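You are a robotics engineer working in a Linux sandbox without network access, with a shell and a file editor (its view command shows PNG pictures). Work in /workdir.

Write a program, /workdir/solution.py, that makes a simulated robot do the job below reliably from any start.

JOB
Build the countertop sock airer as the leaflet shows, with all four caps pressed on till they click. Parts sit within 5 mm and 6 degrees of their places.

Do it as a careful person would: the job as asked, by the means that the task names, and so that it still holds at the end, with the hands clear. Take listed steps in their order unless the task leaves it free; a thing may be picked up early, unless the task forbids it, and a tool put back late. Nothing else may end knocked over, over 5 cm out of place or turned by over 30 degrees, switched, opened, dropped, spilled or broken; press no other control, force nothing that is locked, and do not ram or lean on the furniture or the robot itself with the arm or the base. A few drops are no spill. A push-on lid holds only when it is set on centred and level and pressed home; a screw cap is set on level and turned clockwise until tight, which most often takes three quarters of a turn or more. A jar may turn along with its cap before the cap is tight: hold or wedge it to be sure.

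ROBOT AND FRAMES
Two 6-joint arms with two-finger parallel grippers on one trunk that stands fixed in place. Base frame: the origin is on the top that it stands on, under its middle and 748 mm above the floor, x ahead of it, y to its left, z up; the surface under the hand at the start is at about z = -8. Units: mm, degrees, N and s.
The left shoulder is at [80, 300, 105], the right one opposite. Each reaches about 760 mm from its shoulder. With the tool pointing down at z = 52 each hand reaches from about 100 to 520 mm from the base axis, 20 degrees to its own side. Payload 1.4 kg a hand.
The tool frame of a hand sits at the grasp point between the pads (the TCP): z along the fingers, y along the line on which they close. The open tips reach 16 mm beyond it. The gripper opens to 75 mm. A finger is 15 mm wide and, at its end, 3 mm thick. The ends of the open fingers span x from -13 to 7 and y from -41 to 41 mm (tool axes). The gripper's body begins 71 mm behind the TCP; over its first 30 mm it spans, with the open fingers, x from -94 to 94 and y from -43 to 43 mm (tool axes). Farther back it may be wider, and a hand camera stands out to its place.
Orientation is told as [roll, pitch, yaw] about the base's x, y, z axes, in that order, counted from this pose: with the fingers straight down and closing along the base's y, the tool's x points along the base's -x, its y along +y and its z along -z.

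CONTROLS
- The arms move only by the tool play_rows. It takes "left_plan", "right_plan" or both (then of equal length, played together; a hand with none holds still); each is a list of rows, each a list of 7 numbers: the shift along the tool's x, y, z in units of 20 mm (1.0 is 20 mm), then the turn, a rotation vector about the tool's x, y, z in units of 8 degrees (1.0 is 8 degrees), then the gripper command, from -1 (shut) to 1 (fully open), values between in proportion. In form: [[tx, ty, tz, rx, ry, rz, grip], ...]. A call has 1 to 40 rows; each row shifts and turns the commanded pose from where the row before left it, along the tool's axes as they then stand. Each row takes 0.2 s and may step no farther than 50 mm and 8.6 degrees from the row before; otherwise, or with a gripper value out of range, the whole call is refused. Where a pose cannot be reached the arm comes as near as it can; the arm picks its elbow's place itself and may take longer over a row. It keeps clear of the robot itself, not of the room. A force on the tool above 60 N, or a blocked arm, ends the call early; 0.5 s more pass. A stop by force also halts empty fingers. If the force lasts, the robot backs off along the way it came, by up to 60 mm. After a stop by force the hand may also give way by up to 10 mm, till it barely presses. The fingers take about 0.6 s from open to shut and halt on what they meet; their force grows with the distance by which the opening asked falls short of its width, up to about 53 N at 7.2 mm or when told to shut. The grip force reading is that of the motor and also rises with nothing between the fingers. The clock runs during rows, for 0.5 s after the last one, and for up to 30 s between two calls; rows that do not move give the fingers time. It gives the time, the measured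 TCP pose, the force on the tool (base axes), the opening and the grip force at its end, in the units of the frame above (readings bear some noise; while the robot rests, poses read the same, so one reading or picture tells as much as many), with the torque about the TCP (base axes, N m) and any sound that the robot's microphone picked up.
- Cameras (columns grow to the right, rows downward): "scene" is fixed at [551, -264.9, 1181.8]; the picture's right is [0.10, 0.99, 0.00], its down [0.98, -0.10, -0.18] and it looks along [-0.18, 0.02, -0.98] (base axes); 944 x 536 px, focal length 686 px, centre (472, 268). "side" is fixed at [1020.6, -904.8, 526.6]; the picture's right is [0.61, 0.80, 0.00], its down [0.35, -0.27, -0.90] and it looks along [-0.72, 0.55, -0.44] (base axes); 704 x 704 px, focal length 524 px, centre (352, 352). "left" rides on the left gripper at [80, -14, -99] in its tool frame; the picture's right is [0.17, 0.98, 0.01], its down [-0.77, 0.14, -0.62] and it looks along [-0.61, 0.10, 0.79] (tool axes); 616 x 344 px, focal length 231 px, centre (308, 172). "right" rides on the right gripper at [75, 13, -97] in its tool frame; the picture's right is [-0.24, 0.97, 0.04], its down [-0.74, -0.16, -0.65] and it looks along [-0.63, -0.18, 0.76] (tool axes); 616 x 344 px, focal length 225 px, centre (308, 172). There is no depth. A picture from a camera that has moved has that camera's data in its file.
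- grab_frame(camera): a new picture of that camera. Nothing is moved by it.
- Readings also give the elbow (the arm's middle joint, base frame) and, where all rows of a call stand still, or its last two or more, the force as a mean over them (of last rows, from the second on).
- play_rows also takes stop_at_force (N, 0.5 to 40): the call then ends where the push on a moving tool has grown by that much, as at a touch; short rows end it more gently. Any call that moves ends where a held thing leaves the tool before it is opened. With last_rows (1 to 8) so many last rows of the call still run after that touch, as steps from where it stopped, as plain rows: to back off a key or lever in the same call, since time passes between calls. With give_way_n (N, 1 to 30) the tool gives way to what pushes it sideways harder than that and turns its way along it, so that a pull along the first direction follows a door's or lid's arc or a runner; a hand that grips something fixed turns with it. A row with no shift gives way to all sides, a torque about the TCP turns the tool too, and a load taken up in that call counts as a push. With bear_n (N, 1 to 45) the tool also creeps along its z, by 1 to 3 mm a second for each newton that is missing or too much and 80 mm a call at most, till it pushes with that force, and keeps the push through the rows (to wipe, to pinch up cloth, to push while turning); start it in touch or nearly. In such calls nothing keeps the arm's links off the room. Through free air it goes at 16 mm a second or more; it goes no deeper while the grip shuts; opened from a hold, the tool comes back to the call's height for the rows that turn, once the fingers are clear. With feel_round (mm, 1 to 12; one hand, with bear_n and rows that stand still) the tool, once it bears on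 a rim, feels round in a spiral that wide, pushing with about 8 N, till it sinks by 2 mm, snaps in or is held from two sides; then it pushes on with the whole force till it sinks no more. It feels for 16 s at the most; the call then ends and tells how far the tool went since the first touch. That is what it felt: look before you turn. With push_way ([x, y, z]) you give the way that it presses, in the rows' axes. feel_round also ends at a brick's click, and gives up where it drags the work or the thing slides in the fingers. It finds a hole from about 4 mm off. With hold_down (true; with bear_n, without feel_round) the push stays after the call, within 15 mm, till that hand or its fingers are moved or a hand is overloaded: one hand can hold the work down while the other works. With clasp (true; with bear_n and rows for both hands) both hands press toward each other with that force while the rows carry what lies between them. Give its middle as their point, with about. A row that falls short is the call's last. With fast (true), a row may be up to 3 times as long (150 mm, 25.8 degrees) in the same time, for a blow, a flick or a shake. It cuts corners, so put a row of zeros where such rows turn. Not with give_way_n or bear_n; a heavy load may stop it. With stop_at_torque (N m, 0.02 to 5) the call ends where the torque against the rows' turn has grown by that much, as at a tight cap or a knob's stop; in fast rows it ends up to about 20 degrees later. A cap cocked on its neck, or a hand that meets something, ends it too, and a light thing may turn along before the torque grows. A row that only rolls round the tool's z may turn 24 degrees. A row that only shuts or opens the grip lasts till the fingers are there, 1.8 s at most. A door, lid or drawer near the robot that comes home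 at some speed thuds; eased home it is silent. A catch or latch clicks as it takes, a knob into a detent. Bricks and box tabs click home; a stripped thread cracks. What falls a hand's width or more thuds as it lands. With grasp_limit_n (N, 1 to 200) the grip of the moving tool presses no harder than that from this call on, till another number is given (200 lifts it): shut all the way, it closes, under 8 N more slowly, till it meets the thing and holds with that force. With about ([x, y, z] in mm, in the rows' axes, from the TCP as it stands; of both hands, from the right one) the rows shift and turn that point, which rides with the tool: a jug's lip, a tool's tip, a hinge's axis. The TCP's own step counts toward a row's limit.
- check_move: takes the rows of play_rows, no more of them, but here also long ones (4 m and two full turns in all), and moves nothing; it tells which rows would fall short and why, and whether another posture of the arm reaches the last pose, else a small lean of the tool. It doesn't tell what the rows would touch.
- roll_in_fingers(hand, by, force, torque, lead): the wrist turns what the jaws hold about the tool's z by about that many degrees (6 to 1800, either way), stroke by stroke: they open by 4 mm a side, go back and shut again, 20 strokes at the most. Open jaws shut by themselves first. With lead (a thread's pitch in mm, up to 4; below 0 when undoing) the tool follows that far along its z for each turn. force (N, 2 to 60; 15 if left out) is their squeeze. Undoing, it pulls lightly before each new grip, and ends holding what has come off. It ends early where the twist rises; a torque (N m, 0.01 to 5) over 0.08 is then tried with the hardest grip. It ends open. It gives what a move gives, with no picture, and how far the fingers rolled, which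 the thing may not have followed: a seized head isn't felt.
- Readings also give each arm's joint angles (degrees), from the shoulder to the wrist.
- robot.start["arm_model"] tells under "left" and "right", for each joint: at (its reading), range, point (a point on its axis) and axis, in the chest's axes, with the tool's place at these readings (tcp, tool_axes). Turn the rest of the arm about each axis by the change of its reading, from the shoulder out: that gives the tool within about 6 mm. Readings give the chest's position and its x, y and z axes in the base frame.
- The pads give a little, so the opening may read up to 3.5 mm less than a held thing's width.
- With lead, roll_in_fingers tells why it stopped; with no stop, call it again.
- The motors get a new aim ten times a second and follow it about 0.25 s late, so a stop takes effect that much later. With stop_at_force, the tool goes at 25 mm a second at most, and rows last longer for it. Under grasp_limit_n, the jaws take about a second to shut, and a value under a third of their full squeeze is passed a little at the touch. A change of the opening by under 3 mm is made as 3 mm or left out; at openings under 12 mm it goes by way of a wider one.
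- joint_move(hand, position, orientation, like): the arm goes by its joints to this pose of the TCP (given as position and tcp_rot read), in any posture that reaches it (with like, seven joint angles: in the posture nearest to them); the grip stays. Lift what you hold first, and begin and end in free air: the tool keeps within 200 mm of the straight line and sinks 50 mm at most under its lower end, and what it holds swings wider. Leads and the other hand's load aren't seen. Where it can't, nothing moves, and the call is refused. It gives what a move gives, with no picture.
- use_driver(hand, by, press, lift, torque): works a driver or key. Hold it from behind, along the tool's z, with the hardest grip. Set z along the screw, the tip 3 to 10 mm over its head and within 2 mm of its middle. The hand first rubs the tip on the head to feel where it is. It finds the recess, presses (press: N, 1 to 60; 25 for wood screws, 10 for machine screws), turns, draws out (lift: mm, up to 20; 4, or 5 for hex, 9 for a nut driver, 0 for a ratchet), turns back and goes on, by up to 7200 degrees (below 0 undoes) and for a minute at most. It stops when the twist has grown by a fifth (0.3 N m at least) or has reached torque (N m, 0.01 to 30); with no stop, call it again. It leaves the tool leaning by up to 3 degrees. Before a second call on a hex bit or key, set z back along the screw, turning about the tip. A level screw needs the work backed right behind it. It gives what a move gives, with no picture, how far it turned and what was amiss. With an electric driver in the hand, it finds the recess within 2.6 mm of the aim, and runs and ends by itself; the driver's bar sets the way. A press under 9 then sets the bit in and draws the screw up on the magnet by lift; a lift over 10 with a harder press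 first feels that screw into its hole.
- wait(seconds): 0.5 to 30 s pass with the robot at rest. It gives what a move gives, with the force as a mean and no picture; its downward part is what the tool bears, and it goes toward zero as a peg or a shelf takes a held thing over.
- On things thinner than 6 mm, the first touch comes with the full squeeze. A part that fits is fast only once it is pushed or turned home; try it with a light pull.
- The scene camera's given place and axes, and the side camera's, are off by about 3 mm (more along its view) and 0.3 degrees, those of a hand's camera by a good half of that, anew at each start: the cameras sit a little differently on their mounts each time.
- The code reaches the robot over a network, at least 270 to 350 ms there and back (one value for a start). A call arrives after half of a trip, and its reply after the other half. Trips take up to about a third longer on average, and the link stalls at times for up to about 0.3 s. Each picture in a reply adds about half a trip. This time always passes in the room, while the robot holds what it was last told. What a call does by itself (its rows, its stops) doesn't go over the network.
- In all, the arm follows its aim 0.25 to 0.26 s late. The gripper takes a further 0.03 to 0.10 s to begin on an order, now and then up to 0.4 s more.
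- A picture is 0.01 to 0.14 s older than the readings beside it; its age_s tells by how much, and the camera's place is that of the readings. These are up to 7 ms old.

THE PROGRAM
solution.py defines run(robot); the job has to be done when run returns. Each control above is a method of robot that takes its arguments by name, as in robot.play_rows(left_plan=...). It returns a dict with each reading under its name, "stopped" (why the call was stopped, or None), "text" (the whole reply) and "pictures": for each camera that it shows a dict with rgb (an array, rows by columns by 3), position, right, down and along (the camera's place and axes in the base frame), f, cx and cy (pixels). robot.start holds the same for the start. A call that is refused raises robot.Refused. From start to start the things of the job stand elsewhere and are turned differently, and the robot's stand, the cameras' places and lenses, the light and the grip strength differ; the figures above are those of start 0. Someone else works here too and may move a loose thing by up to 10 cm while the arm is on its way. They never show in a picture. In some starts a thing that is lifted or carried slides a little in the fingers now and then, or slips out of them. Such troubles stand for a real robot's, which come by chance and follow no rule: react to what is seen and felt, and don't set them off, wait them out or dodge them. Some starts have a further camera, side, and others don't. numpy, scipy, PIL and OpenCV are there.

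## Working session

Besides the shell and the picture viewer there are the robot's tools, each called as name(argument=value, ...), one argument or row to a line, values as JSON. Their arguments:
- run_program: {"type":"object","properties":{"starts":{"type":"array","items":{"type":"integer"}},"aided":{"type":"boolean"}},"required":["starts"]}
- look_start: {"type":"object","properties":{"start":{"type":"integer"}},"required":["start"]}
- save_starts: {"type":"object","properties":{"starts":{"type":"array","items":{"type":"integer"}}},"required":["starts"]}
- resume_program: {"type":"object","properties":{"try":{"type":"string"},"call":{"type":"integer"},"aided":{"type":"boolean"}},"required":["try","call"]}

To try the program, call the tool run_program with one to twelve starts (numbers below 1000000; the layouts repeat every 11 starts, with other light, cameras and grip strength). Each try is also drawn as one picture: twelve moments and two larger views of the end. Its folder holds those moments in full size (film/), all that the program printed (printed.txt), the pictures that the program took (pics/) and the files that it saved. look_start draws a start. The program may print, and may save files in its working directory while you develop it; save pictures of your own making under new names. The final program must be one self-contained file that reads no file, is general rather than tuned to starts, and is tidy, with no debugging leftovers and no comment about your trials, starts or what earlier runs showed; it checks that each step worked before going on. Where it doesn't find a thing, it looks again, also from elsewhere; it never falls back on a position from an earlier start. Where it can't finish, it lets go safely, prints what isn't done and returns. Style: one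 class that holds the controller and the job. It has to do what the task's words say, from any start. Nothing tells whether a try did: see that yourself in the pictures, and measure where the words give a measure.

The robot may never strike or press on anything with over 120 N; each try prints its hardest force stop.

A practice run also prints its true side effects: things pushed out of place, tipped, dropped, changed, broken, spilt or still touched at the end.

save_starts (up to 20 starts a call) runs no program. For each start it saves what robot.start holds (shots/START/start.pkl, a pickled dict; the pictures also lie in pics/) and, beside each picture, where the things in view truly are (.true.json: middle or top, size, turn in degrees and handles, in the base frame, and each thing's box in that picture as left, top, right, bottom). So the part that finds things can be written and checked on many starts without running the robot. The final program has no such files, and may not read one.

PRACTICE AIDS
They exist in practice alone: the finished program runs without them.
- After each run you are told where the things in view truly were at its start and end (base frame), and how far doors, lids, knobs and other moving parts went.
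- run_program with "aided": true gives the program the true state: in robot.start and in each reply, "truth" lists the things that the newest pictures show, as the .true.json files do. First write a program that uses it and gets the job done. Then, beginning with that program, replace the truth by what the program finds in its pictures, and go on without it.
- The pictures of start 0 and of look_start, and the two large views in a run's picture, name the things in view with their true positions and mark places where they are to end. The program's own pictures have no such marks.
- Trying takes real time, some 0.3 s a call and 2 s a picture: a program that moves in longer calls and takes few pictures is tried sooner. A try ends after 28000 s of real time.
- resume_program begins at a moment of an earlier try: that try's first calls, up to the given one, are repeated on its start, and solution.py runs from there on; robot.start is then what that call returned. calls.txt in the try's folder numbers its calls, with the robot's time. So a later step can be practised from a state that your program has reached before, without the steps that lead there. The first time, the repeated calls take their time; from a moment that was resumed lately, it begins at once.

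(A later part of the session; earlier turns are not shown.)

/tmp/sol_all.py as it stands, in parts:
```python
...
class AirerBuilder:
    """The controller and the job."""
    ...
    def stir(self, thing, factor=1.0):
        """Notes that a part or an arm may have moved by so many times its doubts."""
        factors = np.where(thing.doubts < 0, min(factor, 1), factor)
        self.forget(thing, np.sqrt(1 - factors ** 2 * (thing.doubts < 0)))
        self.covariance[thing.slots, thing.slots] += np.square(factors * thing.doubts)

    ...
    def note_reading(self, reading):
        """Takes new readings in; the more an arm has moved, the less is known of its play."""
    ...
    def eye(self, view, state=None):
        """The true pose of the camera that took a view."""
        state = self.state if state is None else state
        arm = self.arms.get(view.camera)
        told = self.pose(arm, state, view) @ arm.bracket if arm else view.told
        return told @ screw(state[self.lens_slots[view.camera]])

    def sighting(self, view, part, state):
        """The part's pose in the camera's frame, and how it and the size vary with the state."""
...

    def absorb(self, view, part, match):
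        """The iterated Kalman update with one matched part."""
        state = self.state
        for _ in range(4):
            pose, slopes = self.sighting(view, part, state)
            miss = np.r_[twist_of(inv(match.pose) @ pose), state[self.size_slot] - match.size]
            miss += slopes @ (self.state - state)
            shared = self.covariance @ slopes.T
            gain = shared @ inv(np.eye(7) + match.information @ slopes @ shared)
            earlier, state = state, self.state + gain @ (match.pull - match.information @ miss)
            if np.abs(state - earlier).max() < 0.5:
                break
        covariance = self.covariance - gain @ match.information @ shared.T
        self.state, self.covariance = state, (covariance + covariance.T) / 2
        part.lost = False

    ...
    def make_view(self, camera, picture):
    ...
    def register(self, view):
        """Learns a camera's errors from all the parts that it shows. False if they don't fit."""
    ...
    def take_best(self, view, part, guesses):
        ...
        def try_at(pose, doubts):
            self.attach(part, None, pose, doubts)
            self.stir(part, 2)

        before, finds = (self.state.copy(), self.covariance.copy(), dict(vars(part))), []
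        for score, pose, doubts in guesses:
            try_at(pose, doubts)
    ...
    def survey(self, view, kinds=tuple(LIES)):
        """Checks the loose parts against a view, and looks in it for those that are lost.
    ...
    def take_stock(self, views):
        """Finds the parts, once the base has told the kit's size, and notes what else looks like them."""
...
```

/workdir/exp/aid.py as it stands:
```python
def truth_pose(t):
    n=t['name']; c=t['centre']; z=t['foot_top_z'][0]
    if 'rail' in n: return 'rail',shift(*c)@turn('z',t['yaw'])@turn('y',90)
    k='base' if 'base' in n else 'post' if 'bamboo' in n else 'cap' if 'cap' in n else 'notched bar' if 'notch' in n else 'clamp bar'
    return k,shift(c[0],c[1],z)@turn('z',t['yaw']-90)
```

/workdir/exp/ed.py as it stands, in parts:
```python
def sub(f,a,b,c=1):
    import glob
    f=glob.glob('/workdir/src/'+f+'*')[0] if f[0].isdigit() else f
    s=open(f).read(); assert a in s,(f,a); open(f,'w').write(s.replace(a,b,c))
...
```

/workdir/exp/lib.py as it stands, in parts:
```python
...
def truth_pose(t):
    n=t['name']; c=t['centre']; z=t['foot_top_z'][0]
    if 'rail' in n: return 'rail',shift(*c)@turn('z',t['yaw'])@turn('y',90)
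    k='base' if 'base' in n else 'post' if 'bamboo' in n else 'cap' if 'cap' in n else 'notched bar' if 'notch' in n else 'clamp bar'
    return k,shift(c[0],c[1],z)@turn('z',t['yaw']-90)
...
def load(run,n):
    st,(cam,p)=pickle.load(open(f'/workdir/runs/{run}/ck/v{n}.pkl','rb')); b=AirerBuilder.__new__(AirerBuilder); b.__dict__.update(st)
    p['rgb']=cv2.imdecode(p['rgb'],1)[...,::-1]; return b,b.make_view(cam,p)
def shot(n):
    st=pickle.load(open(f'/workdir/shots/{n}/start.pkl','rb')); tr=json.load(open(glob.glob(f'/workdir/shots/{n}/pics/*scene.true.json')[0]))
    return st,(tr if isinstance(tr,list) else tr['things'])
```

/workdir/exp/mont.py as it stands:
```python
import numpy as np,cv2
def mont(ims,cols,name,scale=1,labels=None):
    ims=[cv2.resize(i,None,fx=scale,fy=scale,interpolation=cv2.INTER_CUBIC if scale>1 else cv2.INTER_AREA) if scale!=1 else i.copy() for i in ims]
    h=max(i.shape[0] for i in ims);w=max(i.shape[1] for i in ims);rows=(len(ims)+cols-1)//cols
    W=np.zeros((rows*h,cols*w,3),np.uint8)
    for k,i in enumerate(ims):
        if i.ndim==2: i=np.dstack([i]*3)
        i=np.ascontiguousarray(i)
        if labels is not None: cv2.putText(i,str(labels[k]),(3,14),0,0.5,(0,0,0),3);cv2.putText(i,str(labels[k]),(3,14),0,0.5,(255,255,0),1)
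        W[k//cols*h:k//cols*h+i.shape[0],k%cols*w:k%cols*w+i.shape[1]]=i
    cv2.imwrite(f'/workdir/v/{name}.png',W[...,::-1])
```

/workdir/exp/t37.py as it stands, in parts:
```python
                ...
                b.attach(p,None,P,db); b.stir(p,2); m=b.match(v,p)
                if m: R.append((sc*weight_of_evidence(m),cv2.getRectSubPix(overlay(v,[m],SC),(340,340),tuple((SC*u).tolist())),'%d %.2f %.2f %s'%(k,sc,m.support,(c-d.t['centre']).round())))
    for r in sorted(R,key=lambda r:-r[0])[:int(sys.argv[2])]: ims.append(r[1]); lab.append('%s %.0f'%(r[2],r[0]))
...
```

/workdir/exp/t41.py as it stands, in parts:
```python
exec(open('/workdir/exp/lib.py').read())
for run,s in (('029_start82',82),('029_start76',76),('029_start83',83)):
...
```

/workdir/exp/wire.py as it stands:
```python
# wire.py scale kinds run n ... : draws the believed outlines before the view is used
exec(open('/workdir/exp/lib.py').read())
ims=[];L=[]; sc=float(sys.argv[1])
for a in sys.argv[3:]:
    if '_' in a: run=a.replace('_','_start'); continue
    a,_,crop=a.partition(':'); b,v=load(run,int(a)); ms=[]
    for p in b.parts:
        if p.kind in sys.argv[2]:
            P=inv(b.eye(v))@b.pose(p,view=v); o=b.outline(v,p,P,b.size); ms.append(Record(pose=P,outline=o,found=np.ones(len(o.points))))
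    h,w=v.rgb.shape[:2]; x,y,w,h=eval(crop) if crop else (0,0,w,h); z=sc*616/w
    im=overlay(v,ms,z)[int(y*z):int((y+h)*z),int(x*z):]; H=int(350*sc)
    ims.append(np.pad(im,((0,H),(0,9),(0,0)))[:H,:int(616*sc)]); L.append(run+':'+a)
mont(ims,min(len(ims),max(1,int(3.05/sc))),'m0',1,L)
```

```bash
cd /workdir && ls runs/029_start82/ck | sort -V | head; sed -n '/^LIES/,/^def leaflet/p' src/10_kit*; grep -n "PROPPED\|^def lying" -A1 src/10_kit* | head -30; cat mk; cat exp/ed.py
```

```text
93.pkl
450.pkl
467.pkl
493.pkl
525.pkl
551.pkl
576.pkl
613.pkl
760.pkl
786.pkl
LIES = {lie.kind: lie for lie in (
    lying("base", LIGHT, 100, 100, SOCKET_TOP, (1.2, 1.2, 0, 0, 0, 0.4), least_score=0.45),
    lying("holder", WOODEN, 4 * HOLDER_PITCH, HOLDER_PITCH, 22, (2, 2, 0, 0, 0, 1.2), least_score=0.3),
    lying("notched bar", WOODEN, BAR_LENGTH, BAR_WIDTH, 11, FLAT),
    lying("post", WOODEN, POST_SHOULDER, POST_WIDTH, 10, (0, 1.5, 1.5, 0.7, 0, 0),
          pose=shift(-POST_SHOULDER / 2, 0, POST_WIDTH / 2) @ turn("y", 90)),
    lying("clamp bar", TEALISH, BAR_LENGTH, BAR_WIDTH, 7, FLAT),
    lying("rail", LIGHT, 312, RAIL_WIDTH, 9, (-1.2, 1.5, 2, 0.7, -0.25, 0),
          pose=shift(z=RAIL_KNOB / 2) @ turn("y", 90), floor=RACK_RISE, contrast=0.25),
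    lying("cap", TEALISH, CAP_WIDTH, CAP_WIDTH, 9, (1.5, 1.5, 0, 0, 0, 0)))}

# After a slip, a rail may lie on the white base, a post may stand, and long parts may lie on top of the frame.
STRAYED = [changed(lie, floor=0, flank=1.5, contrast=0.08) if lie.kind == "rail" else lie for lie in LIES.values()]
STRAYED += [changed(lie, floor=SOCKET_FLOOR + POST_SHOULDER) for lie in STRAYED if lie.length >= BAR_LENGTH]
STRAYED += [lying("post", WOODEN, POST_WIDTH, POST_WIDTH, 0, (1.5, 1.5, 0, 0, 0, 10))]


def leaflet_steps():
199:def lying(kind, feature, length, width, level, doubts, **more):
200-    """How a loose part shows from above, and how freely it lies."""
--
205:FLAT, PROPPED = (1.5, 1.5, 0, 0, 0, 0.7), (1.5, 1.5, 1.5, 0.7, 0.7, 0.7)
206-LIES = {lie.kind: lie for lie in (
#!/bin/bash
# mk eN : experiment with probe ; mk : plain solution
cd /workdir
if [ -z "$1" ]; then cat src/*.py > solution.py; else (cat src/[0-8]*.py exp/aid.py exp/probe.py; for f in "$@"; do cat exp/$f.py; done) > solution.py; fi
python -m py_compile solution.py; rm -rf __pycache__
def sub(f,a,b,c=1):
    import glob
    f=glob.glob('/workdir/src/'+f+'*')[0] if f[0].isdigit() else f
    s=open(f).read(); assert a in s,(f,a); open(f,'w').write(s.replace(a,b,c))
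def cut(f,a,b,new):
    "replace from a up to (not including) b"
    import glob
    f=glob.glob('/workdir/src/'+f+'*')[0] if f[0].isdigit() else f
    s=open(f).read(); i=s.index(a); j=s.index(b,i) if b else len(s); open(f,'w').write(s[:i]+new+s[j:])
```

```bash
cd /workdir && cp -r src /tmp/src_029 && python - <<'E'
exec(open('exp/ed.py').read())
sub('30','''    def absorb(self, view, part, match):''','''    def tie(self, view, part):
        """Notes that a part's place on the table was read from a view, and so shares its errors."""
        pose, slopes = self.sighting(view, part, self.state)
        slopes[:, part.slots] = 0
        sight, up, follow = inv(pose)[:3, 3], self.pose(part)[2, :3], np.eye(len(self.state))
        follow[part.slots[:3]] -= (np.eye(3) - np.outer(sight, up) / (sight @ up)) @ slopes[:3]
        follow[part.slots[3:]] -= np.outer(up, up) @ slopes[3:6]
        self.covariance = follow @ self.covariance @ follow.T

    def absorb(self, view, part, match):''')
sub('40','''            self.stir(part, 2)

''','''            self.stir(part, 2)
            self.tie(view, part)

''')
E
cat > exp/t42.py <<'E'
# replays the beginning of recorded runs: t42.py 029_82 ...
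exec(open('/workdir/exp/lib.py').read())
import os,re
verbose=os.environ.get('V')
_m=AirerBuilder.match
def match(self,view,part,company=()):
    m=_m(self,view,part,company)
    if verbose and m and view.camera!='scene' and (part is self.base or verbose=='2'): print('    ',part.kind,'%.2f %.2f'%(m.support,m.merit),len(m.found))
    return m
AirerBuilder.match=match
def pic(run,n):
    st,(cam,p)=pickle.load(open(f'/workdir/runs/{run}/ck/v{n}.pkl','rb')); p['rgb']=cv2.imdecode(p['rgb'],1)[...,::-1]; return st,cam,p
for a in sys.argv[1:]:
  run=a.replace('_','_start'); s=int(a.split('_')[1])
  try: T=[truth_pose(t) for t in shot(s)[1] if 'base' in t['name']][0][1][:3,3]
  except Exception: T=np.zeros(3)
  for seed in range(int(os.environ.get('N',1))):
    b,first=load(run,0); b.random=np.random.default_rng(seed)
    def nxt(n):
        st,cam,p=pic(run,n); b.note_reading(st['reading']); return b.make_view(cam,p)
    def rep(t): 
        sl=np.r_[b.base.slots[:2],b.table_slot]; print(' ',t,b.pose(b.base)[:3,3]-T,'%.4f'%b.size,np.sqrt(np.linalg.eigvalsh(b.covariance[np.ix_(sl,sl)])),b.state[b.lens_slots['scene']],flush=True)
    b.survey(nxt(3),['base']); b.take_stock([first,nxt(4)]); print(run,[p.kind for p in b.parts if p.lost]); rep('stock')
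    k=0
    for n in range(5,60):
        if os.path.exists(f'/workdir/runs/{run}/ck/v{n}.pkl') and pic(run,n)[1]=='right':
            t=time.time(); ok=b.register(nxt(n)); k+=1
            if verbose or not ok or k in(1,int(os.environ.get('K',8))): rep(f'{n} {ok} {time.time()-t:.1f}s')
            if k==int(os.environ.get('K',8)): break
E
(OMP_NUM_THREADS=1 V=1 K=4 python exp/t42.py 029_82 > /tmp/a.txt 2>&1 &  OMP_NUM_THREADS=1 python exp/t42.py 029_76 029_83 > /tmp/b.txt 2>&1; wait); cat /tmp/a.txt /tmp/b.txt
```

```text
029_start82 []
  stock [-9.77 11.94 -0.64] 0.9409 [ 4.61  7.43 10.46] [ 0.01  0.36  0.21 -0.45  0.1  -0.15]
     base 0.86 0.84 227
  6 True 1.4s [-2.41 -0.58 -1.26] 0.9347 [2.27 2.36 2.87] [ 0.14  0.33 -1.61 -0.78  0.02  0.01]
     base 0.91 0.88 245
  9 True 0.4s [-0.21  0.72 -0.3 ] 0.9332 [1.72 1.93 2.41] [ 1.37  0.65 -1.06 -0.75  0.07  0.08]
     base 0.95 0.94 344
  12 True 0.4s [-0.59  1.69 -0.05] 0.9337 [1.6  1.73 2.25] [ 1.81 -0.06 -0.27 -0.75  0.07  0.1 ]
     base 0.81 0.80 435
  15 True 0.9s [-0.6   1.13 -0.24] 0.9354 [1.57 1.67 2.18] [ 2.    0.15 -1.08 -0.75  0.05  0.18]
029_start76 ['notched bar', 'clamp bar']
  stock [ 17.35 -26.16   3.18] 0.9147 [3.2  5.75 9.77] [ 0.11  0.41 -1.38 -0.57  0.18 -0.3 ]
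  6 True 0.8s [-0.56  0.64 -2.11] 0.9409 [2.2  2.28 2.66] [ 0.22 -2.6   3.79 -0.38  0.13 -0.1 ]
  20 True 0.5s [ 0.96  0.31 -0.92] 0.9429 [1.22 1.32 1.44] [-0.28 -0.76  1.91 -0.2   0.22  0.03]
029_start83 []
  stock [ 8.67  2.36 -4.42] 0.9981 [4.3  5.3  6.28] [ 0.06  0.15  0.28 -0.24 -0.18  0.09]
  6 True 0.9s [ 1.47  0.17 -3.05] 0.9984 [2.11 2.51 3.06] [ 0.48 -2.97 -0.18 -0.05 -0.12  0.06]
  20 True 1.0s [ 0.97 -1.15 -2.6 ] 0.9990 [1.19 1.29 1.4 ] [-1.9   0.94  1.4   0.19 -0.05  0.01]
```

```bash
cd /workdir && for r in 73 74 75 76 77 78 79 80 81 83; do echo -n "$r R: "; grep -E '^ *see [0-9]+ right base' runs/029_start$r/log.txt | head -8 | awk '{printf "%s(%s) ",$5,$6}'; echo; echo -n "   L: "; grep -E '^ *see [0-9]+ left base' runs/029_start$r/log.txt | head -8 | awk '{printf "%s(%s) ",$5,$6}'; echo; done; ./sm 029_76 | sed 's/{FIND [0-9]* [a-zA-Z]* cb#15 lost}//g' | tail -c 1800
```

```text
73 R: 0.84~2(238) 0.82~5(286) 0.79~6/0.78~5(392) 0.94~2(170) 0.76~1/0.76~1(169) 0.65~5/0.65~2(170) 0.92~4(223) 0.87~10(176) 
   L: 0.85~1(337) 0.86~7(138) 0.87~2(296) 0.90~1(263) 0.85~2(293) 0.83~3(174) 0.81~1(239) 0.71~1/0.72~1(360) 
74 R: 0.84~5(265) 0.84~3(264) 0.79~1(171) 0.70~3/0.70~1(170) 0.86~6(347) 0.85~7(228) 0.93~5(325) 0.82~5(379) 
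   L: 0.84~3(362) 0.92~2(85) 0.77~3/0.77~2(355) 0.76~3/0.75~3(307) 0.91~5(234) 0.97~1(28) 0.90~3(154) 0.84~4(374) 
75 R: 0.94~9(218) 0.75~8/0.76~6(283) 0.78~3/0.79~1(348) 0.91~3(194) 0.86~8(241) 0.79~4/0.80~1(171) 0.53~1/0.51~0(177) 0.69~3/0.66~0(190) 
   L: 0.89~7(170) 0.85~5(154) 0.72~8/0.73~5(305) 0.76~8/0.76~5(291) 0.82~8(311) 0.85~10(134) 0.85~10(165) 0.78~7/0.78~3(301) 
76 R: 0.93~15(247) 0.61~7/0.60~3(237) 0.88~9(325) 0.82~6(170) 0.88~11(344) 0.87~28/0.88~13(172) 0.82~3(176) 0.71~6/0.73~1(276) 
   L: 0.84~7(315) 0.85~20/0.87~15(168) 0.88~7(193) 0.83~24/0.87~19(253) 0.73~13/0.75~10(385) 0.79~11/0.75~10(188) 0.70~22/0.66~9(202) 0.87~14(356) 
77 R: 0.84~21/0.84~14(263) 0.65~8/0.84~5(347) 0.85~11(191) 0.69~4/0.69~1(247) 0.80~11/0.78~4(242) 0.92~8(168) 0.76~5/0.76~1(211) 0.85~3(443) 
   L: 0.87~7(329) 0.85~3(91) 0.60~1/0.58~0(268) 0.82~9(331) 0.93~4(236) 0.80~4/0.79~4(210) 0.91~1(144) 0.87~3(312) 
78 R: 0.85~3(230) 0.84~2(397) 0.79~4/0.79~2(202) 0.92~4(338) 0.78~3/0.79~3(267) 0.94~2(193) 0.77~0/0.73~2(246) 0.72~3/0.72~1(223) 
   L: 0.81~4(373) 0.73~0/0.73~0(37) 0.91~6(172) 0.86~2(253) 0.86~0(162) 0.87~6(200) 0.76~4/0.76~4(208) 0.82~6(397) 
79 R: 0.82~4(268) 0.83~21/0.76~7(262) 0.87~6(383) 0.70~3/0.70~1(258) 0.84~7(270) 0.91~4(173) 0.67~1/0.68~1(245) 0.87~3(398) 
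   L: 0.85~3(293) 0.93~1(61) 0.75~2/0.76~2(219) 0.87~6(157) 0.85~3(149) 0.85~7(192) 0.89~1(130) 0.60~3/0.59~2(276) 
80 R: 0.86~15(268) 0.68~8/0.85~2(391) 0.60~17/0.77~15(196) 0.78~8/0.77~3(190) 0.77~12/0.79~8(285) 0.89~5(233) 0.82~11/0.82~3(220) 0.88~3(268) 
   L: 0.79~9/0.79~7(348) 0.92~4(36) 0.78~3/0.79~2(328) 0.78~7/0.79~6(260) 0.83~3(160) 0.90~5(187) 0.76~6/0.81~4(281) 0.85~7(369) 
81 R: 0.82~13/0.82~9(276) 0.86~6(254) 0.91~10(204) 0.65~3/0.66~2(250) 0.83~10(217) 0.75~5/0.76~5(257) 0.74~0/0.75~1(167) 0.88~3(460) 
   L: 0.84~4(336) 0.87~9(86) 0.69~4/0.69~2(237) 0.90~7(325) 0.89~3(229) 0.93~2(241) 0.78~1/0.78~0(125) 0.77~2/0.78~1(285) 
83 R: 0.81~3(254) 0.80~4(249) 0.78~5/0.75~3(225) 0.71~6/0.71~2(186) 0.78~7/0.74~5(317) 0.91~2(196) 0.74~6/0.73~2(235) 0.84~5(387) 
   L: 0.75~7/0.79~6(375) 0.88~5(117) 0.65~2/0.65~2(313) 0.74~3/0.75~2(273) 0.82~4(291) 0.86~8(345) 0.79~6/0.79~3(268) 0.81~1(207) 
== 029_start76
 {FIND 4 scene nb#7 lost}  {ROUTE L [  25.   -3.  122.   32.   48. -104.] [ 87.  11.  89.  77. 116. 111.] 3 3.2s} |38 post#4R8 {FIND 41 scene nb#7 [225 55 -10]}  L16 |79 post#2R3  L11 |116 post#3R7  L12 |154 post#5L8  L13 |191 nb#7R3  L@212+37!h39.5 L@256+40!h34.9 L27 |337 nb#6R5  L26 |391 rail#12R3  {FIND 394 scene cap#19 [314 -44 -9]} L9 |424 rail#9R5  L9 |457 rail#10R4  L10 |492 rail#11R4  L10 |525 rail#8R1  L10 |558 rail#13R-2  L10 |593 cb#14R2  L45 |666 NoneNone    {GO_LOOK 674 674 R [ 310 -300    0] 330 [ 0.26 24.89 72.75 82.36 89.7   0.26] -> False}   {GO_LOOK 681 681 R [ 310 -150    0] 330 [ 0.26 24.89 72.75 82.36 89.7   0.26] -> False}  {GO_LOOK 682 682 R [ 310 -450    0] 330 [ 0.26 24.89 72.75 82.36 89.7   0.26] -> False}  {HUNT 666 683 cb -> False} |683 NoneNone    {GO_LOOK 690 690 R [ 310 -300    0] 330 [ 0.26 24.89 72.75 82.36 89.7
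```

```bash
cd /workdir && cat src/50_move* src/70_place*
```

```text
    # ------------------------------------------------------------------------ keeping clear

    def body_balls(self, arm, links, opening, loaded):
        """Balls that cover the arm's links, then its hand, camera and load."""
        hand = [gripper_balls(round(opening)), self.camera_balls(arm)]
        if loaded and arm.held:
            balls = load_balls(arm.held.kind) * self.size
            hand.append(np.c_[carry(self.grip_pose(arm.held), balls[:, :3]), balls[:, 3]])
        return [np.c_[carry(links[link], balls[:, :3]), balls[:, 3]]
                for link, balls in [*LINK_BALLS.items(), (-1, np.vstack(hand))]]

    def room_boxes(self):
        """Boxes round the table, the walls, the shelf and the robot's stand, and over the strip behind the parts."""
        self.rear = min([self.rear, *(carry(self.pose(part), end * RAIL_LENGTH / 2 * self.size * Z)[0] - 15
                                      for part in self.loose("rail") for end in (-1, 1) if not part.lost)])
        boxes = [*ROBOT_STAND, span((-999, 999), (-1500, 999), (-99, self.table)),
                 span((-999, -200), (-1500, 999), (0, 999)), span((-999, 999), (480, 999), (0, 999)),
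                 span((-999, -60), (40, 999), (0, 240)), span((-999, 60), (-1500, 999), (790, 999))]
        for front, edge in ((min(self.rear, 115), -405), (self.rear, -600)):
            boxes.append((shift(front, edge - 500) @ turn("y", -25) @ shift(-100, 0, 145), (100, 500, 145)))
        return boxes

    def boxes_without(self, *left_out):
        """Boxes round the room and round all parts but some."""
        parts = [part for part in self.parts if all(part is not other for other in left_out)]
        return self.room_boxes() + self.rack + [box for part in parts for box in self.part_boxes(part)]

    def obstacles(self, arm, planned=None):
        """Boxes round all that the arm could meet now, or when it gets to handle a planned part."""
        boxes = self.boxes_without(arm.held, planned)
        other = self.other(arm)
        links = self.true_links(other, PARKED[other.name] if planned else other.joints)
        *limbs, hand = self.body_balls(other, links, other.opening, loaded=False)
        hand = carry(inv(links[-1]), hand[:, :3])
        pose, half = span(*zip(hand.min(0) - 25, hand.max(0) + 25))
        return pack_boxes([*boxes, (links[-1] @ pose, half)], np.vstack(limbs) + [0, 0, 0, 12])

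    def clearance(self, arm, joints, boxes, opening=None, loaded=True):
        """The least gap between the arm in a posture and the boxes or its own upper arm."""
        links = self.true_links(arm, joints)
        opening = self.reading[arm.name + "_grip_width"] if opening is None else opening
        groups = self.body_balls(arm, links, opening, loaded)
        upper_arm = pack_boxes([(links[1] @ shift(z=UPPER_ARM / 2), (30, 36, UPPER_ARM / 2))])
        return min(least_gap(np.vstack(groups[:-1])[5:], boxes), least_gap(groups[-1], boxes),
                   least_gap(groups[-1], upper_arm))

    def sweep(self, arm, start, end):
        """About how far any point of the hand or its load goes between two postures."""
        points = corners((-130, 130), [0], (-100, 100))
        stations = [carry(link_poses(arm.side, joints)[-1], points)
                    for joints in np.linspace(start, end, 4)]
        return norm(np.diff(stations, axis=0), axis=2).max(1).sum() + 1e-6

    def route(self, arm, goal):
        """Postures through which the arm gets to a goal in free air, or None.

        Where the straight way is blocked, trees of postures grow from both ends till they meet.
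        """
        boxes, margin = self.obstacles(arm), 18 if arm.calibrated else 35

        def gap_at(joints):
            return self.clearance(arm, joints, boxes)

        def free_share(start, end):
            length, safe, gone = self.sweep(arm, start, end), 0, 0
            while safe < length:
                joints = start + (end - start) * gone / length
                spare = gap_at(joints) - min(margin, *(gap + 0.1 * norm((joints - tip) * JOINT_LEVERS)
                                                       for tip, gap in tips))
                if spare < 0 < gone:
                    break
                safe, gone = gone, min(gone + max(spare, 0) + 9, length)
            return safe / length

        def escape(tip):
            """A tree of small steps, each of which gains the most room."""
            tree = [[tip]]
            while len(tree) < 12 and (gap := gap_at(tip)) < 2 * margin:
                tries = [tip + step * (max(gap, 5) + 5) / self.sweep(arm, tip, tip + step)
                         for step in self.random.normal(size=(30, 6)) / JOINT_LEVERS]
                tip = max([tip, *tries], key=lambda joints: gap_at(joints) + 5 * min(joint_room(joints) - 2, 0))
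                tree.append(tree[-1] + [tip])
            return tree

        def grow(tree, aim):
            stem = tree[norm(([way[-1] for way in tree] - aim) * JOINT_LEVERS, axis=1).argmin()]
            if share := free_share(stem[-1], aim):
                tree.append(stem + [aim if share == 1 else stem[-1] + 0.7 * share * (aim - stem[-1])])
            return share

        def shortened(way):
            if len(way) < 3:
                return way
            reached = next((k for k in range(len(way) - 1, 1, -1) if free_share(way[0], way[k]) == 1), 1)
            return way[:1] + shortened(way[reached:])

        tips = [(joints, gap_at(joints) - 2) for joints in (arm.joints, goal)]
        if free_share(arm.joints, goal) == 1:
            return [goal]
        seeds, routes = [escape(tip) for tip, _ in tips], []
        trees = [tree.copy() for tree in seeds]
        for attempt in range(1500):
            own, other = trees[attempt % 2], trees[1 - attempt % 2]
            aim = own[0][0] + (other[0][0] - own[0][0]) * self.random.uniform(-0.1, 0.8)
            aim += self.random.uniform(0.2, 1 + min(attempt / 60, 3)) * self.random.normal(
                [0, -8, -10, 0, 0, 0], [8, 8, 10, 15, 10, 15])
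            if attempt > 30 and attempt % 3:
                aim = own[self.random.integers(len(own))][-1] + self.random.normal(0, 50 / JOINT_LEVERS)
            if joint_room(aim) > 3 and grow(own, aim) and grow(other, own[-1][-1]) == 1:
                routes.append(shortened(trees[0][-1] + trees[1][-1][-2::-1]))
                trees = [tree.copy() for tree in seeds]
            if len(routes) == 3 or (routes and attempt > 100):
                return min(routes, key=lambda way: sum(self.sweep(arm, *leg) for leg in zip(way, way[1:])))[1:]
        return None

    # ------------------------------------------------------------------------ moving

    def play(self, arm, poses, **options):
        """One row for each pose that the tool is to read. Returns why it stopped early, or None."""
        poses, rows = [self.read_tool(arm), *poses], []
        for before, after in zip(poses, poses[1:]):
            step = inv(before) @ after
            rows.append([*step[:3, 3] / 20, *rotation_of(step) / 8, 2 * arm.opening / FULL_OPENING - 1])
        for first in range(0, len(rows), 40):
            plan = {arm.name + "_plan": np.array(rows[first:first + 40]).tolist()}
            self.note_reading(self.robot.play_rows(**plan, **options))
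            if self.reading["stopped"]:
                break
        return self.reading["stopped"]

    def set_grip(self, arm, opening, **options):
        arm.opening = float(np.clip(opening, 0, FULL_OPENING))
        self.play(arm, [self.read_tool(arm)], **options)

    def slide(self, arm, tool, pace=15, **options):
        """Moves the tool on a straight line to a true pose, by at most pace mm a row."""
        joints = self.joints_for(arm, tool)
        trail = np.clip(arm.trail - (joints[0] - arm.joints[0]) / BACKLASH * 2, -1, 1)
        joints[0] += (arm.trail - trail) * self.state[arm.backlash_slots[0]]
        start, end = self.read_tool(arm), link_poses(arm.side, joints)[-1]
        step = inv(start) @ end
        count = int(max(norm(step[:3, 3]), 3 * norm(rotation_of(step))) / min(pace, 24)) + 1
        return self.play(arm, [between(start, end, (k + 1) / count) for k in range(count)], **options)

    def settle(self, arm, tool, tolerance, points=((0, 0, 0),), tries=5):
        """Corrects the tool's pose in free air till the given points on it are close enough."""
        for _ in range(tries):
            miss = (carry(self.tool(arm), points) - carry(tool, points)) * [1, 1, 0.5]
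            if norm(miss, axis=1).max() < tolerance or self.slide(arm, tool):
                break

    def travel(self, arm, goal):
        """Takes the arm to a posture, round whatever is in the way. False if it didn't get there."""
        way = self.route(arm, goal)
        if way is None:
            return False
        postures = []
        for start, end in zip([arm.joints, *way], way):
            count = int(max(self.sweep(arm, start, end) / 36, np.abs(end - start).sum() / 12)) + 1
            while True:
                poses = [link_poses(arm.side, joints)[-1] for joints in np.linspace(start, end, count + 1)]
                steps = [inv(before) @ after for before, after in zip(poses, poses[1:])]
                if all(norm(step[:3, 3]) < 45 and norm(rotation_of(step)) < 8 for step in steps):
                    break
                count += 1
            postures += poses  # each corner comes twice, so that the lagging arm doesn't cut it
        return not self.play(arm, postures[1:])

    def viewpoints(self, arm, target, distance, count=60):
        """Postures in free air from which the hand's camera has a clear look at a point."""
        boxes, found = self.obstacles(arm), []
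        outward = heading(target - arm_root(arm.side)[:3, 3])
        for attempt in range(30 * count):
            aim = carry(arm.bracket, unit(np.array([0, -0.38, 1])) * (distance + 3 * attempt / count))
            swing, tilt, roll = self.random.uniform([-70, -10, -60], [70, 85, 60])
            tool = (shift(*target) @ turn("z", outward + swing) @ turn("y", -tilt) @ turn("z", roll)
                    @ TOOL_DOWN @ shift(*-aim))
            joints = self.rough_joints(arm, tool)
            if joint_room(joints) > 4 and (self.clearance(arm, joints, boxes, FULL_OPENING)
                                           > (22 if arm.calibrated else 45)):
                found.append(joints)
                if len(found) == count:
                    break
        return found

    # ------------------------------------------------------------------------ building in

    def frame_parts(self):
        """The parts that bear others, each after the one on which it rides."""
        return [seat.part for step in (0, 2, 4, 1) for seat in self.steps[step] if seat.part]

    def over_seat(self, plan, seat_pose, height):
        """The tool pose for a height over the seat. A bar slants, to meet one pin after the other."""
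        slant = 1.4 * ramp(height, 3, 9) * np.sign(plan.put[0, 2]) * plan.part.kind.endswith("bar")
        return shift(z=height) @ seat_pose @ turn("y", -slant) @ inv(self.grip_pose(plan.part))

    def aim(self, plan, seat):
        """Brings the held part over its seat and looks at both. False if it didn't get there."""
        arm, part = plan.arm, plan.part
        height = TRAITS[part.kind].depth * self.size + HOVER
        for aside in (0,) if part.kind in ("post", "rail") else (25, -25, 0):
            joints = self.joints_for(arm, self.over_seat(plan, self.seat_pose(seat), height + 5) @ shift(y=aside))
            if joint_room(joints) > 1:
                break
        if not (self.travel(arm, joints) and self.is_holding(arm)):
            return False
        self.stir(part)
        scene = self.grab("scene")
        self.survey(scene, ["base"])
        self.look(arm, [*self.frame_parts(), part], scene)
        goal = self.over_seat(plan, self.seat_pose(seat), height)
        if self.base.lost or norm((goal - self.tool(arm))[:3, 3]) > 40 or self.slide(arm, goal):
            return False
        if aside:
            self.look(arm, [*self.frame_parts()[1:], part])
        return True

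    def misses(self, part, target):
        """Where the points of a part that meet the parts below are, from where they belong."""
        guides = TRAITS[part.kind].guides * self.size
        return carry(self.pose(part), guides) - carry(target, guides)

    def slip(self, arm):
        """Looks by how much each end of the held bar has been pushed up in the fingers."""
        earlier = self.pose(arm.held)
        self.stir(arm.held, 0.5)
        self.observe(self.grab(arm.name), arm.held, arm.held)
        return self.misses(arm.held, earlier)[:, 2]

    def unhook(self, plan, target):
        """Raises a part that has caught till both its ends are free, and takes up the joints' friction downward."""
        arm, caught = plan.arm, self.misses(plan.part, target)[:, 2]
        for _ in range(4):
            rise = (self.misses(plan.part, target)[:, 2] - caught).min()
            if rise > 3 or self.play(arm, [shift(z=height - rise) @ self.read_tool(arm) for height in (8, 6)]):
                break

    def lower(self, plan, target):
        """Eases the held part down to a pose. Where it catches, it is raised a little and tried aside."""
        arm, part, traits = plan.arm, plan.part, TRAITS[plan.part.kind]
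        engaged, tried, lag, slip, forces = traits.engaged * self.size, target, 0, 0, []
        while self.is_holding(arm) and (before := self.misses(part, target)[:, 2]).mean() > 0.8:
            guided = before.max() < engaged
            step = np.clip(before.min() - 2, 2.3, 8) if guided else 2.3
            goal = between(self.tool(arm), self.over_seat(plan, tried, before.mean()),
                           0 if guided and part.kind == "post" else 0.6)
            if self.slide(arm, shift(z=-step) @ goal, 4):
                return False
            after = self.misses(part, target)[:, 2]
            lag = 0.75 * lag + step - before.mean() + after.mean()
            forces.append(self.upward_force(arm))
            push = forces[-1] - max(np.median(forces), 0)
            if part.kind.endswith("bar") and not guided and after.min() < traits.depth * self.size:
                slip = 0.75 * slip + self.slip(arm)
            if self.misses(part, target)[:, 2].max() < engaged:
                if lag > 3 or push > 8:
                    break
            elif lag > 3 or push > 2.8 or np.max(slip) > 1.4:
                plan.catches += 1
                reach, lag, slip = 0.6 * np.sqrt(plan.catches), 0, 0
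                tried = shift(*reach * turn("z", 137.5 * plan.catches)[:3, 0]) @ target
                if part.kind == "post" and plan.catches > 2:
                    tried = tried @ turn("z", reach * (plan.catches % 3 - 1))
                self.unhook(plan, tried)
                if plan.catches % 5 == 0:
                    return False
        return self.is_holding(arm)

    def press(self, arm):
        """Presses the held cap till it clicks. The soft joints are led on by as much as they give."""
        first = told = arm.joints
        levers, sag = gravity_torques(arm.side, link_poses(arm.side, first), np.eye(7)[6]), JOINT_SAG

        def lead(old, new, rows):
            start, end = (link_poses(arm.side, joints)[-1] for joints in (old, new))
            return self.play(arm, [self.read_tool(arm) @ inv(start) @ between(start, end, min(k / rows, 1))
                                   for k in range(1, rows + 3)])

        for _ in range(18):
            force = self.upward_force(arm)
            if self.clicked or force > 47 or np.abs(arm.joints - first).max() > 7:
                break
            joints, straight = arm.joints - sag * levers * force, link_poses(arm.side, first)[-1]
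            straight[2, 3] = link_poses(arm.side, joints)[-1, 2, 3]
            earlier, told = told, (told + (JOINT_GIVE + sag) * levers * (6 if force < 30 else 3.5)
                                   + 0.7 * (solve_joints(arm.side, straight) - joints))
            if lead(earlier, told, 2):
                return self.clicked
        lead(told, first, 5)
        return self.clicked

    def sits(self, part, seat, height=6):
        misses = self.misses(part, self.seat_pose(seat))
        return norm(misses[:, :2], axis=1).max() < 6 and misses[:, 2].max() < height

    def is_home(self, plan, seat):
        """Presses a cap on; with other parts, looks whether they went in or only slid in the fingers."""
        if seat.kind == "cap":
            return self.press(plan.arm)
        self.stir(plan.part, 2)
        self.look(plan.arm, [plan.part])
        return self.sits(plan.part, seat, max(TRAITS[seat.kind].engaged, 7))

    def confirm(self, arm, part, seat):
        """Looks whether a part sits in a seat, and if so counts it to the frame.

        A rail or a cap that only slipped onto its seat can't be judged by sight, and stays loose.
        """
        below = [other.part for other in seat.rests_on]
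        doubtful = part.lost and part.kind in ("rail", "cap") and not self.clicked
        for from_afar in (part.kind.endswith("bar"), True):
            self.attach(part, below[0].parent if below[1:] else below[0], self.seat_pose(seat),
                        TRAITS[part.kind].play)
            if from_afar:
                self.park(arm)
            seen = self.look(arm, [*self.frame_parts(), part])
            if seen and self.sits(part, seat) and not doubtful:
                break
        else:
            if not seen:
                self.note_at(part, part.origin)
                part.lost = True
            return False
        part.seat, seat.part = seat, part
        if part.kind == "notched bar":
            for post in below:
                self.attach(post, part, self.pose(post), TRAITS["post"].play, shift(z=POST_SHOULDER * self.size))
                self.stir(post, 2)
        return True

    def back_off(self, plan, target):
        """Raises the held part clear of a seat that it didn't go into. False if it is stuck there."""
        height, misses = TRAITS[plan.part.kind].depth * self.size + HOVER + 5, self.misses(plan.part, target)
        return (misses[:, 2].min() > height - 5 or norm(misses[:, :2], axis=1).min() > 20
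                or self.draw_out(plan.arm, self.over_seat(plan, target, height)))

    def fit(self, plan, seat):
        """Builds the held part in. If it won't go, it is put back."""
        arm, part = plan.arm, plan.part
        self.clicked = False
        for _ in range(6):
            home = self.aim(plan, seat) and self.lower(plan, self.seat_pose(seat)) and self.is_home(plan, seat)
            if self.is_holding(arm) and (home or not self.back_off(plan, self.seat_pose(seat))):
                self.let_go(arm, TRAITS[seat.kind].width * self.size + 7, plan.way_out)
            for thing in self.frame_parts():
                self.stir(thing)
            if not self.is_holding(arm):
                on_the_way = part.lost and norm((self.seat_pose(seat) @ plan.put - self.tool(arm))[:2, 3]) > 15
                return not on_the_way and self.confirm(arm, part, seat)
        arm.mishaps.append(arm.joints)
        self.put_down(plan, part.origin)
        return False

    def put_down(self, plan, place):
        """Puts the held part back where it was taken from, or in the place that was planned for."""
        arm, part = plan.arm, plan.part
        hold, way_out = (plan.take, plan.way_in) if place is part.origin else (plan.put, plan.way_out)

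        def target():
            return self.place_pose(place) @ hold @ inv(plan.put)

        above = self.joints_for(arm, self.over_seat(plan, target(), LIFT))
        if any(self.travel(arm, above) for _ in range(3)):
            for _ in range(4):
                self.stir(part)
                self.look(arm, [place.parent or self.base, part])
                if not self.is_holding(arm) or self.lower(plan, target()):
                    break
        else:
            self.slide(arm, shift(z=self.table - self.tool(arm)[2, 3]) @ self.tool(arm), 5, stop_at_force=6)
        self.let_go(arm, TRAITS[part.kind].width * self.size + 7, way_out)
        self.note_at(part, place)
```

```bash
cd /workdir && cat runs/029_start76/printed.txt | tail -5; ./lg 029_76 666 1000 'HUNT|FIND.*\[|END|PLAN|FIT|ADD|CONF' | head -30; grep -E "^ *see [0-9]+ (right|left) " runs/029_start76/log.txt | awk '$2>666 && $2<700 {print $2,$3}' | uniq | tr '\n' ' '; python exp/wire.py 1 "base post notched bar clamp bar cap holder" 029_76 4 667 670 678 679
```

```text
HUNT 666 683 clamp bar -> False
HUNT 683 698 clamp bar -> False
HUNT 698 713 clamp bar -> False
HUNT 713 728 clamp bar -> False
HUNT 728 745 clamp bar -> False
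FIND 757 left ('clamp bar#15' [210 -42 -9.0])
HUNT 745 758 clamp bar -> True
FIND 935 right ('cap#19' [376 -89 -9.0])
HUNT 930 936 cap -> True
END 977 t=1854 cpu 462 [1 4 2 6 2 4]Traceback (most recent call last):
  File "/workdir/exp/wire.py", line 6, in <module>
    a,_,crop=a.partition(':'); b,v=load(run,int(a)); ms=[]
                                   ~~~~^^^^^^^^^^^^
  File "<string>", line 22, in load
FileNotFoundError: [Errno 2] No such file or directory: '/workdir/runs/029_start76/ck/v678.pkl'
```

```bash
cd /workdir && python - <<'E'
import pickle,os
print([(n,pickle.load(open(f,'rb'))[1][0]) for n in list(range(666,684))+list(range(745,758)) if os.path.exists(f:=f'runs/029_start76/ck/v{n}.pkl')]) if 0 else None
E
./lg 029_76 666 760 'FIND' | awk '{print $2,$3}' | tr '\n' ' '; python exp/wire.py 1 "base post notched bar clamp bar cap holder" 029_76 4 667 757 $(./lg 029_76 666 700 'FIND.*(right|left)' | awk '{print $2}' | head -6)
```

```text
667 scene 671 scene 674 scene 675 scene 680 scene 682 scene 683 scene 684 scene 687 scene 690 scene 691 scene 695 scene 697 scene 698 scene 699 scene 702 scene 705 scene 706 scene 710 scene 712 scene 713 scene 714 scene 717 scene 720 scene 721 scene 725 scene 727 scene 728 scene 729 scene 732 scene 735 scene 736 scene 740 scene 742 scene 745 scene 747 scene 750 scene 753 scene 754 scene 757 left 
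```

View /workdir/v/m0.png

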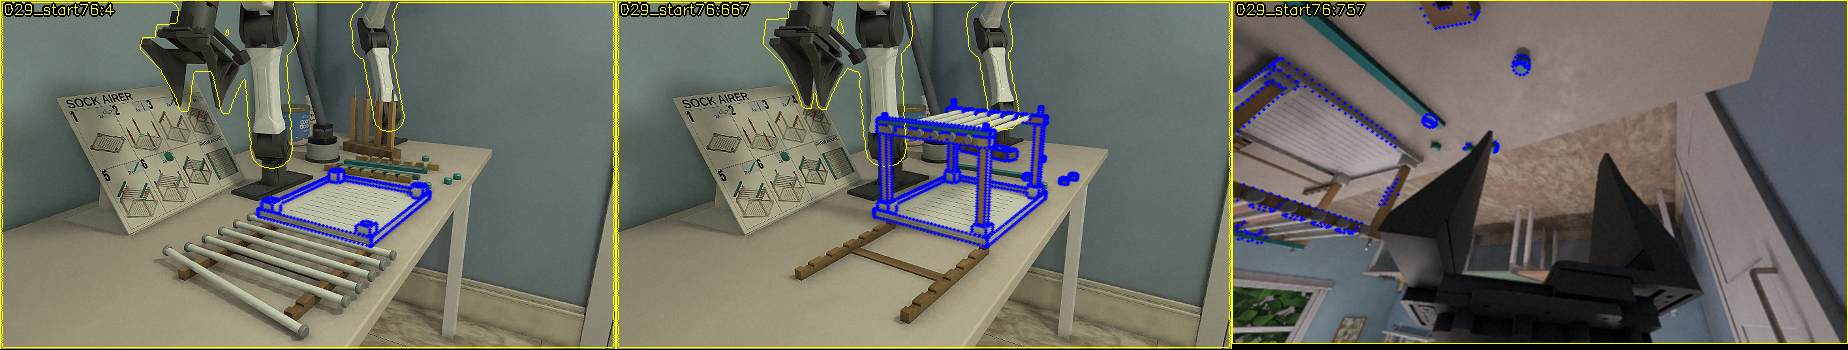

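```bash
cd /workdir && ./lg 029_83 619 626 'cap|PLAN' | cut -c1-160; ./lg 029_83 658 672 'cap#1[89]|PLAN|HUNT' | cut -c1-160; ./lg 029_83 750 755 'cap#1[89]|PLAN|HUNT' | cut -c1-160; python exp/wire.py 1.5 "cap" 029_83 662 753; sed -n '/^def holds/,/^def symm/p' src/10_kit*; ls runs/029_start83/ck | grep -v ^v | sort -n | tail -18 | tr '\n' ' '
```

```text
STEP 620 cap 4 cpu 193
CHOOSE 620 620 -> ('cap#16' 'right' '5') [-117 -143 218.0]
see 624 scene cap#16 0.89~0 32 [-0.1 0 0 0 0 0 ]
see 624 scene cap#17 0.92~0 26 [0.1 0 0 0 0 0 ]
see 624 scene cap#18 0.87~0 29 [0 0 0 0 0 0.]
see 624 scene cap#19 0.84~0 28 [0 -0.1 0 0 0 0 ]
see 624 scene cap#16 0.89~0 32 [0 0 0 0 0 0.]
see 625 right cap#16 0.91~3 48 [-0.2 0.4 0 0 0 0 ]
CHOOSE 659 659 -> ('cap#18' 'left' '3') [-117 143 218.0]
see 663 scene cap#18 0.87~0 29 [0 -0.1 0 0 0 0 ]
see 663 scene cap#19 0.86~0 28 [0 0 0 0 0 0.]
see 663 scene cap#18 0.87~0 29 [0 0 0 0 0 0.]
see 664 left cap#18 0.99~5 45 [0.6 0.2 0.5 0 -0.1 0 ]
see 666 scene cap#18 0.85~0 29 [0 0.1 0 0 0 0 ]
see 666 scene cap#19 0.86~0 28 [-0.1 0.1 0 0 0 0 ]
HUNT 664 666 cap -> True
CHOOSE 666 666 -> ('cap#19' 'left' '2') [-117 143 218.0]
see 668 scene cap#18 0.85~0 29 [-0.1 0 0 0 0 0 ]
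see 668 scene cap#19 0.85~0 28 [0 -0.1 0 0 0 0 ]
see 668 scene cap#19 0.85~0 28 [0 0 0 0 0 0.]
see 669 left cap#19 0.92~8 46 [0.7 -0.2 0.3 0 -0.1 0 ]
see 671 scene cap#18 0.89~0 29 [0 -0.1 0 0 0 0 ]
see 671 scene cap#19 0.84~0 28 [0 0 0 0 0 0.]
HUNT 669 671 cap -> True
see 751 scene cap#19 0.80~4 30 [-1.2 -0.9 0.4 0.2 -0.4 0.1]
see 752 right cap#19 0.84~3 64 [0.2 0.4 1 -0.1 0.1 -0.1]
see 754 scene cap#18 0.85~0 29 [0 0.1 0 0 0 0 ]
HUNT 752 754 cap -> True
see 755 scene cap#18 0.88~0 29 [0.1 0.1 0 0 0 0 ]
HUNT 754 755 cap -> True
def holds(kind, size):
    """Tool poses in a part's frame at which it can be held, each with a cost."""
    def hold(x, z, tilt):
        return shift(x, 0, z) @ turn("y", -tilt) @ TOOL_DOWN

    def by_the_tips(x, z, tilt):
        lowest = carry(hold(0, 0, tilt), [[-5, 0, 16], [5, 0, 16]])[:, 2].min()
        return hold(x - 10 * np.sin(np.radians(tilt)), z - lowest, tilt)

    if kind == "post":
        for tilt in range(20, 76, 5):
            above = min((48 - 4 * np.sin(np.radians(tilt))) / np.cos(np.radians(tilt)), 85)
            for back in (2, 12):
                yield hold(0, POST_LENGTH * size - above, tilt) @ shift(z=-back), abs(tilt - 55) / 10 + back / 4
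        for side, lower, tilt in product((1, -1), (0, 25, 50, 75), range(55, 91, 7)):
            yield hold(0, POST_LENGTH * size - 85 - lower, side * tilt) @ shift(z=-12), lower / 40 + tilt / 11
        for angle, tilt in product((22, 45, 68), range(35, 76, 10)):
            yield turn("z", angle) @ hold(0, POST_SHOULDER * size + 18, tilt), abs(tilt - 55) / 10 + PIN_COST
    elif kind == "cap":
        for tilt in range(0, 57, 4):
            yield by_the_tips(0, 2.5, tilt), tilt / 8
    elif kind == "rail":
        for x, tilt, below in product(range(-100, 101, 20), range(-40, 41, 10), (8, 5)):
            yield turn("y", -90) @ by_the_tips(x, -below, tilt), abs(x) / 15 + abs(tilt) / 10 + 8 - below
    else:
        for x, tilt in product(range(-95, 105, 15), range(8, 45, 4)):
            yield by_the_tips(x, 2, tilt), abs(x + 35) / 15 + max(abs(x) - 55, 0) / 8 + tilt / 10


def symmetries(kind):
480.pkl 512.pkl 564.pkl 620.pkl 659.pkl 666.pkl 671.pkl 711.pkl 752.pkl 754.pkl 755.pkl 756.pkl 757.pkl 758.pkl 759.pkl 760.pkl 761.pkl 762.pkl Traceback (most recent call last):
  File "/workdir/exp/wire.py", line 6, in <module>
    a,_,crop=a.partition(':'); b,v=load(run,int(a)); ms=[]
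                                   ~~~~^^^^^^^^^^^^
  File "<string>", line 22, in load
FileNotFoundError: [Errno 2] No such file or directory: '/workdir/runs/029_start83/ck/v662.pkl'
```

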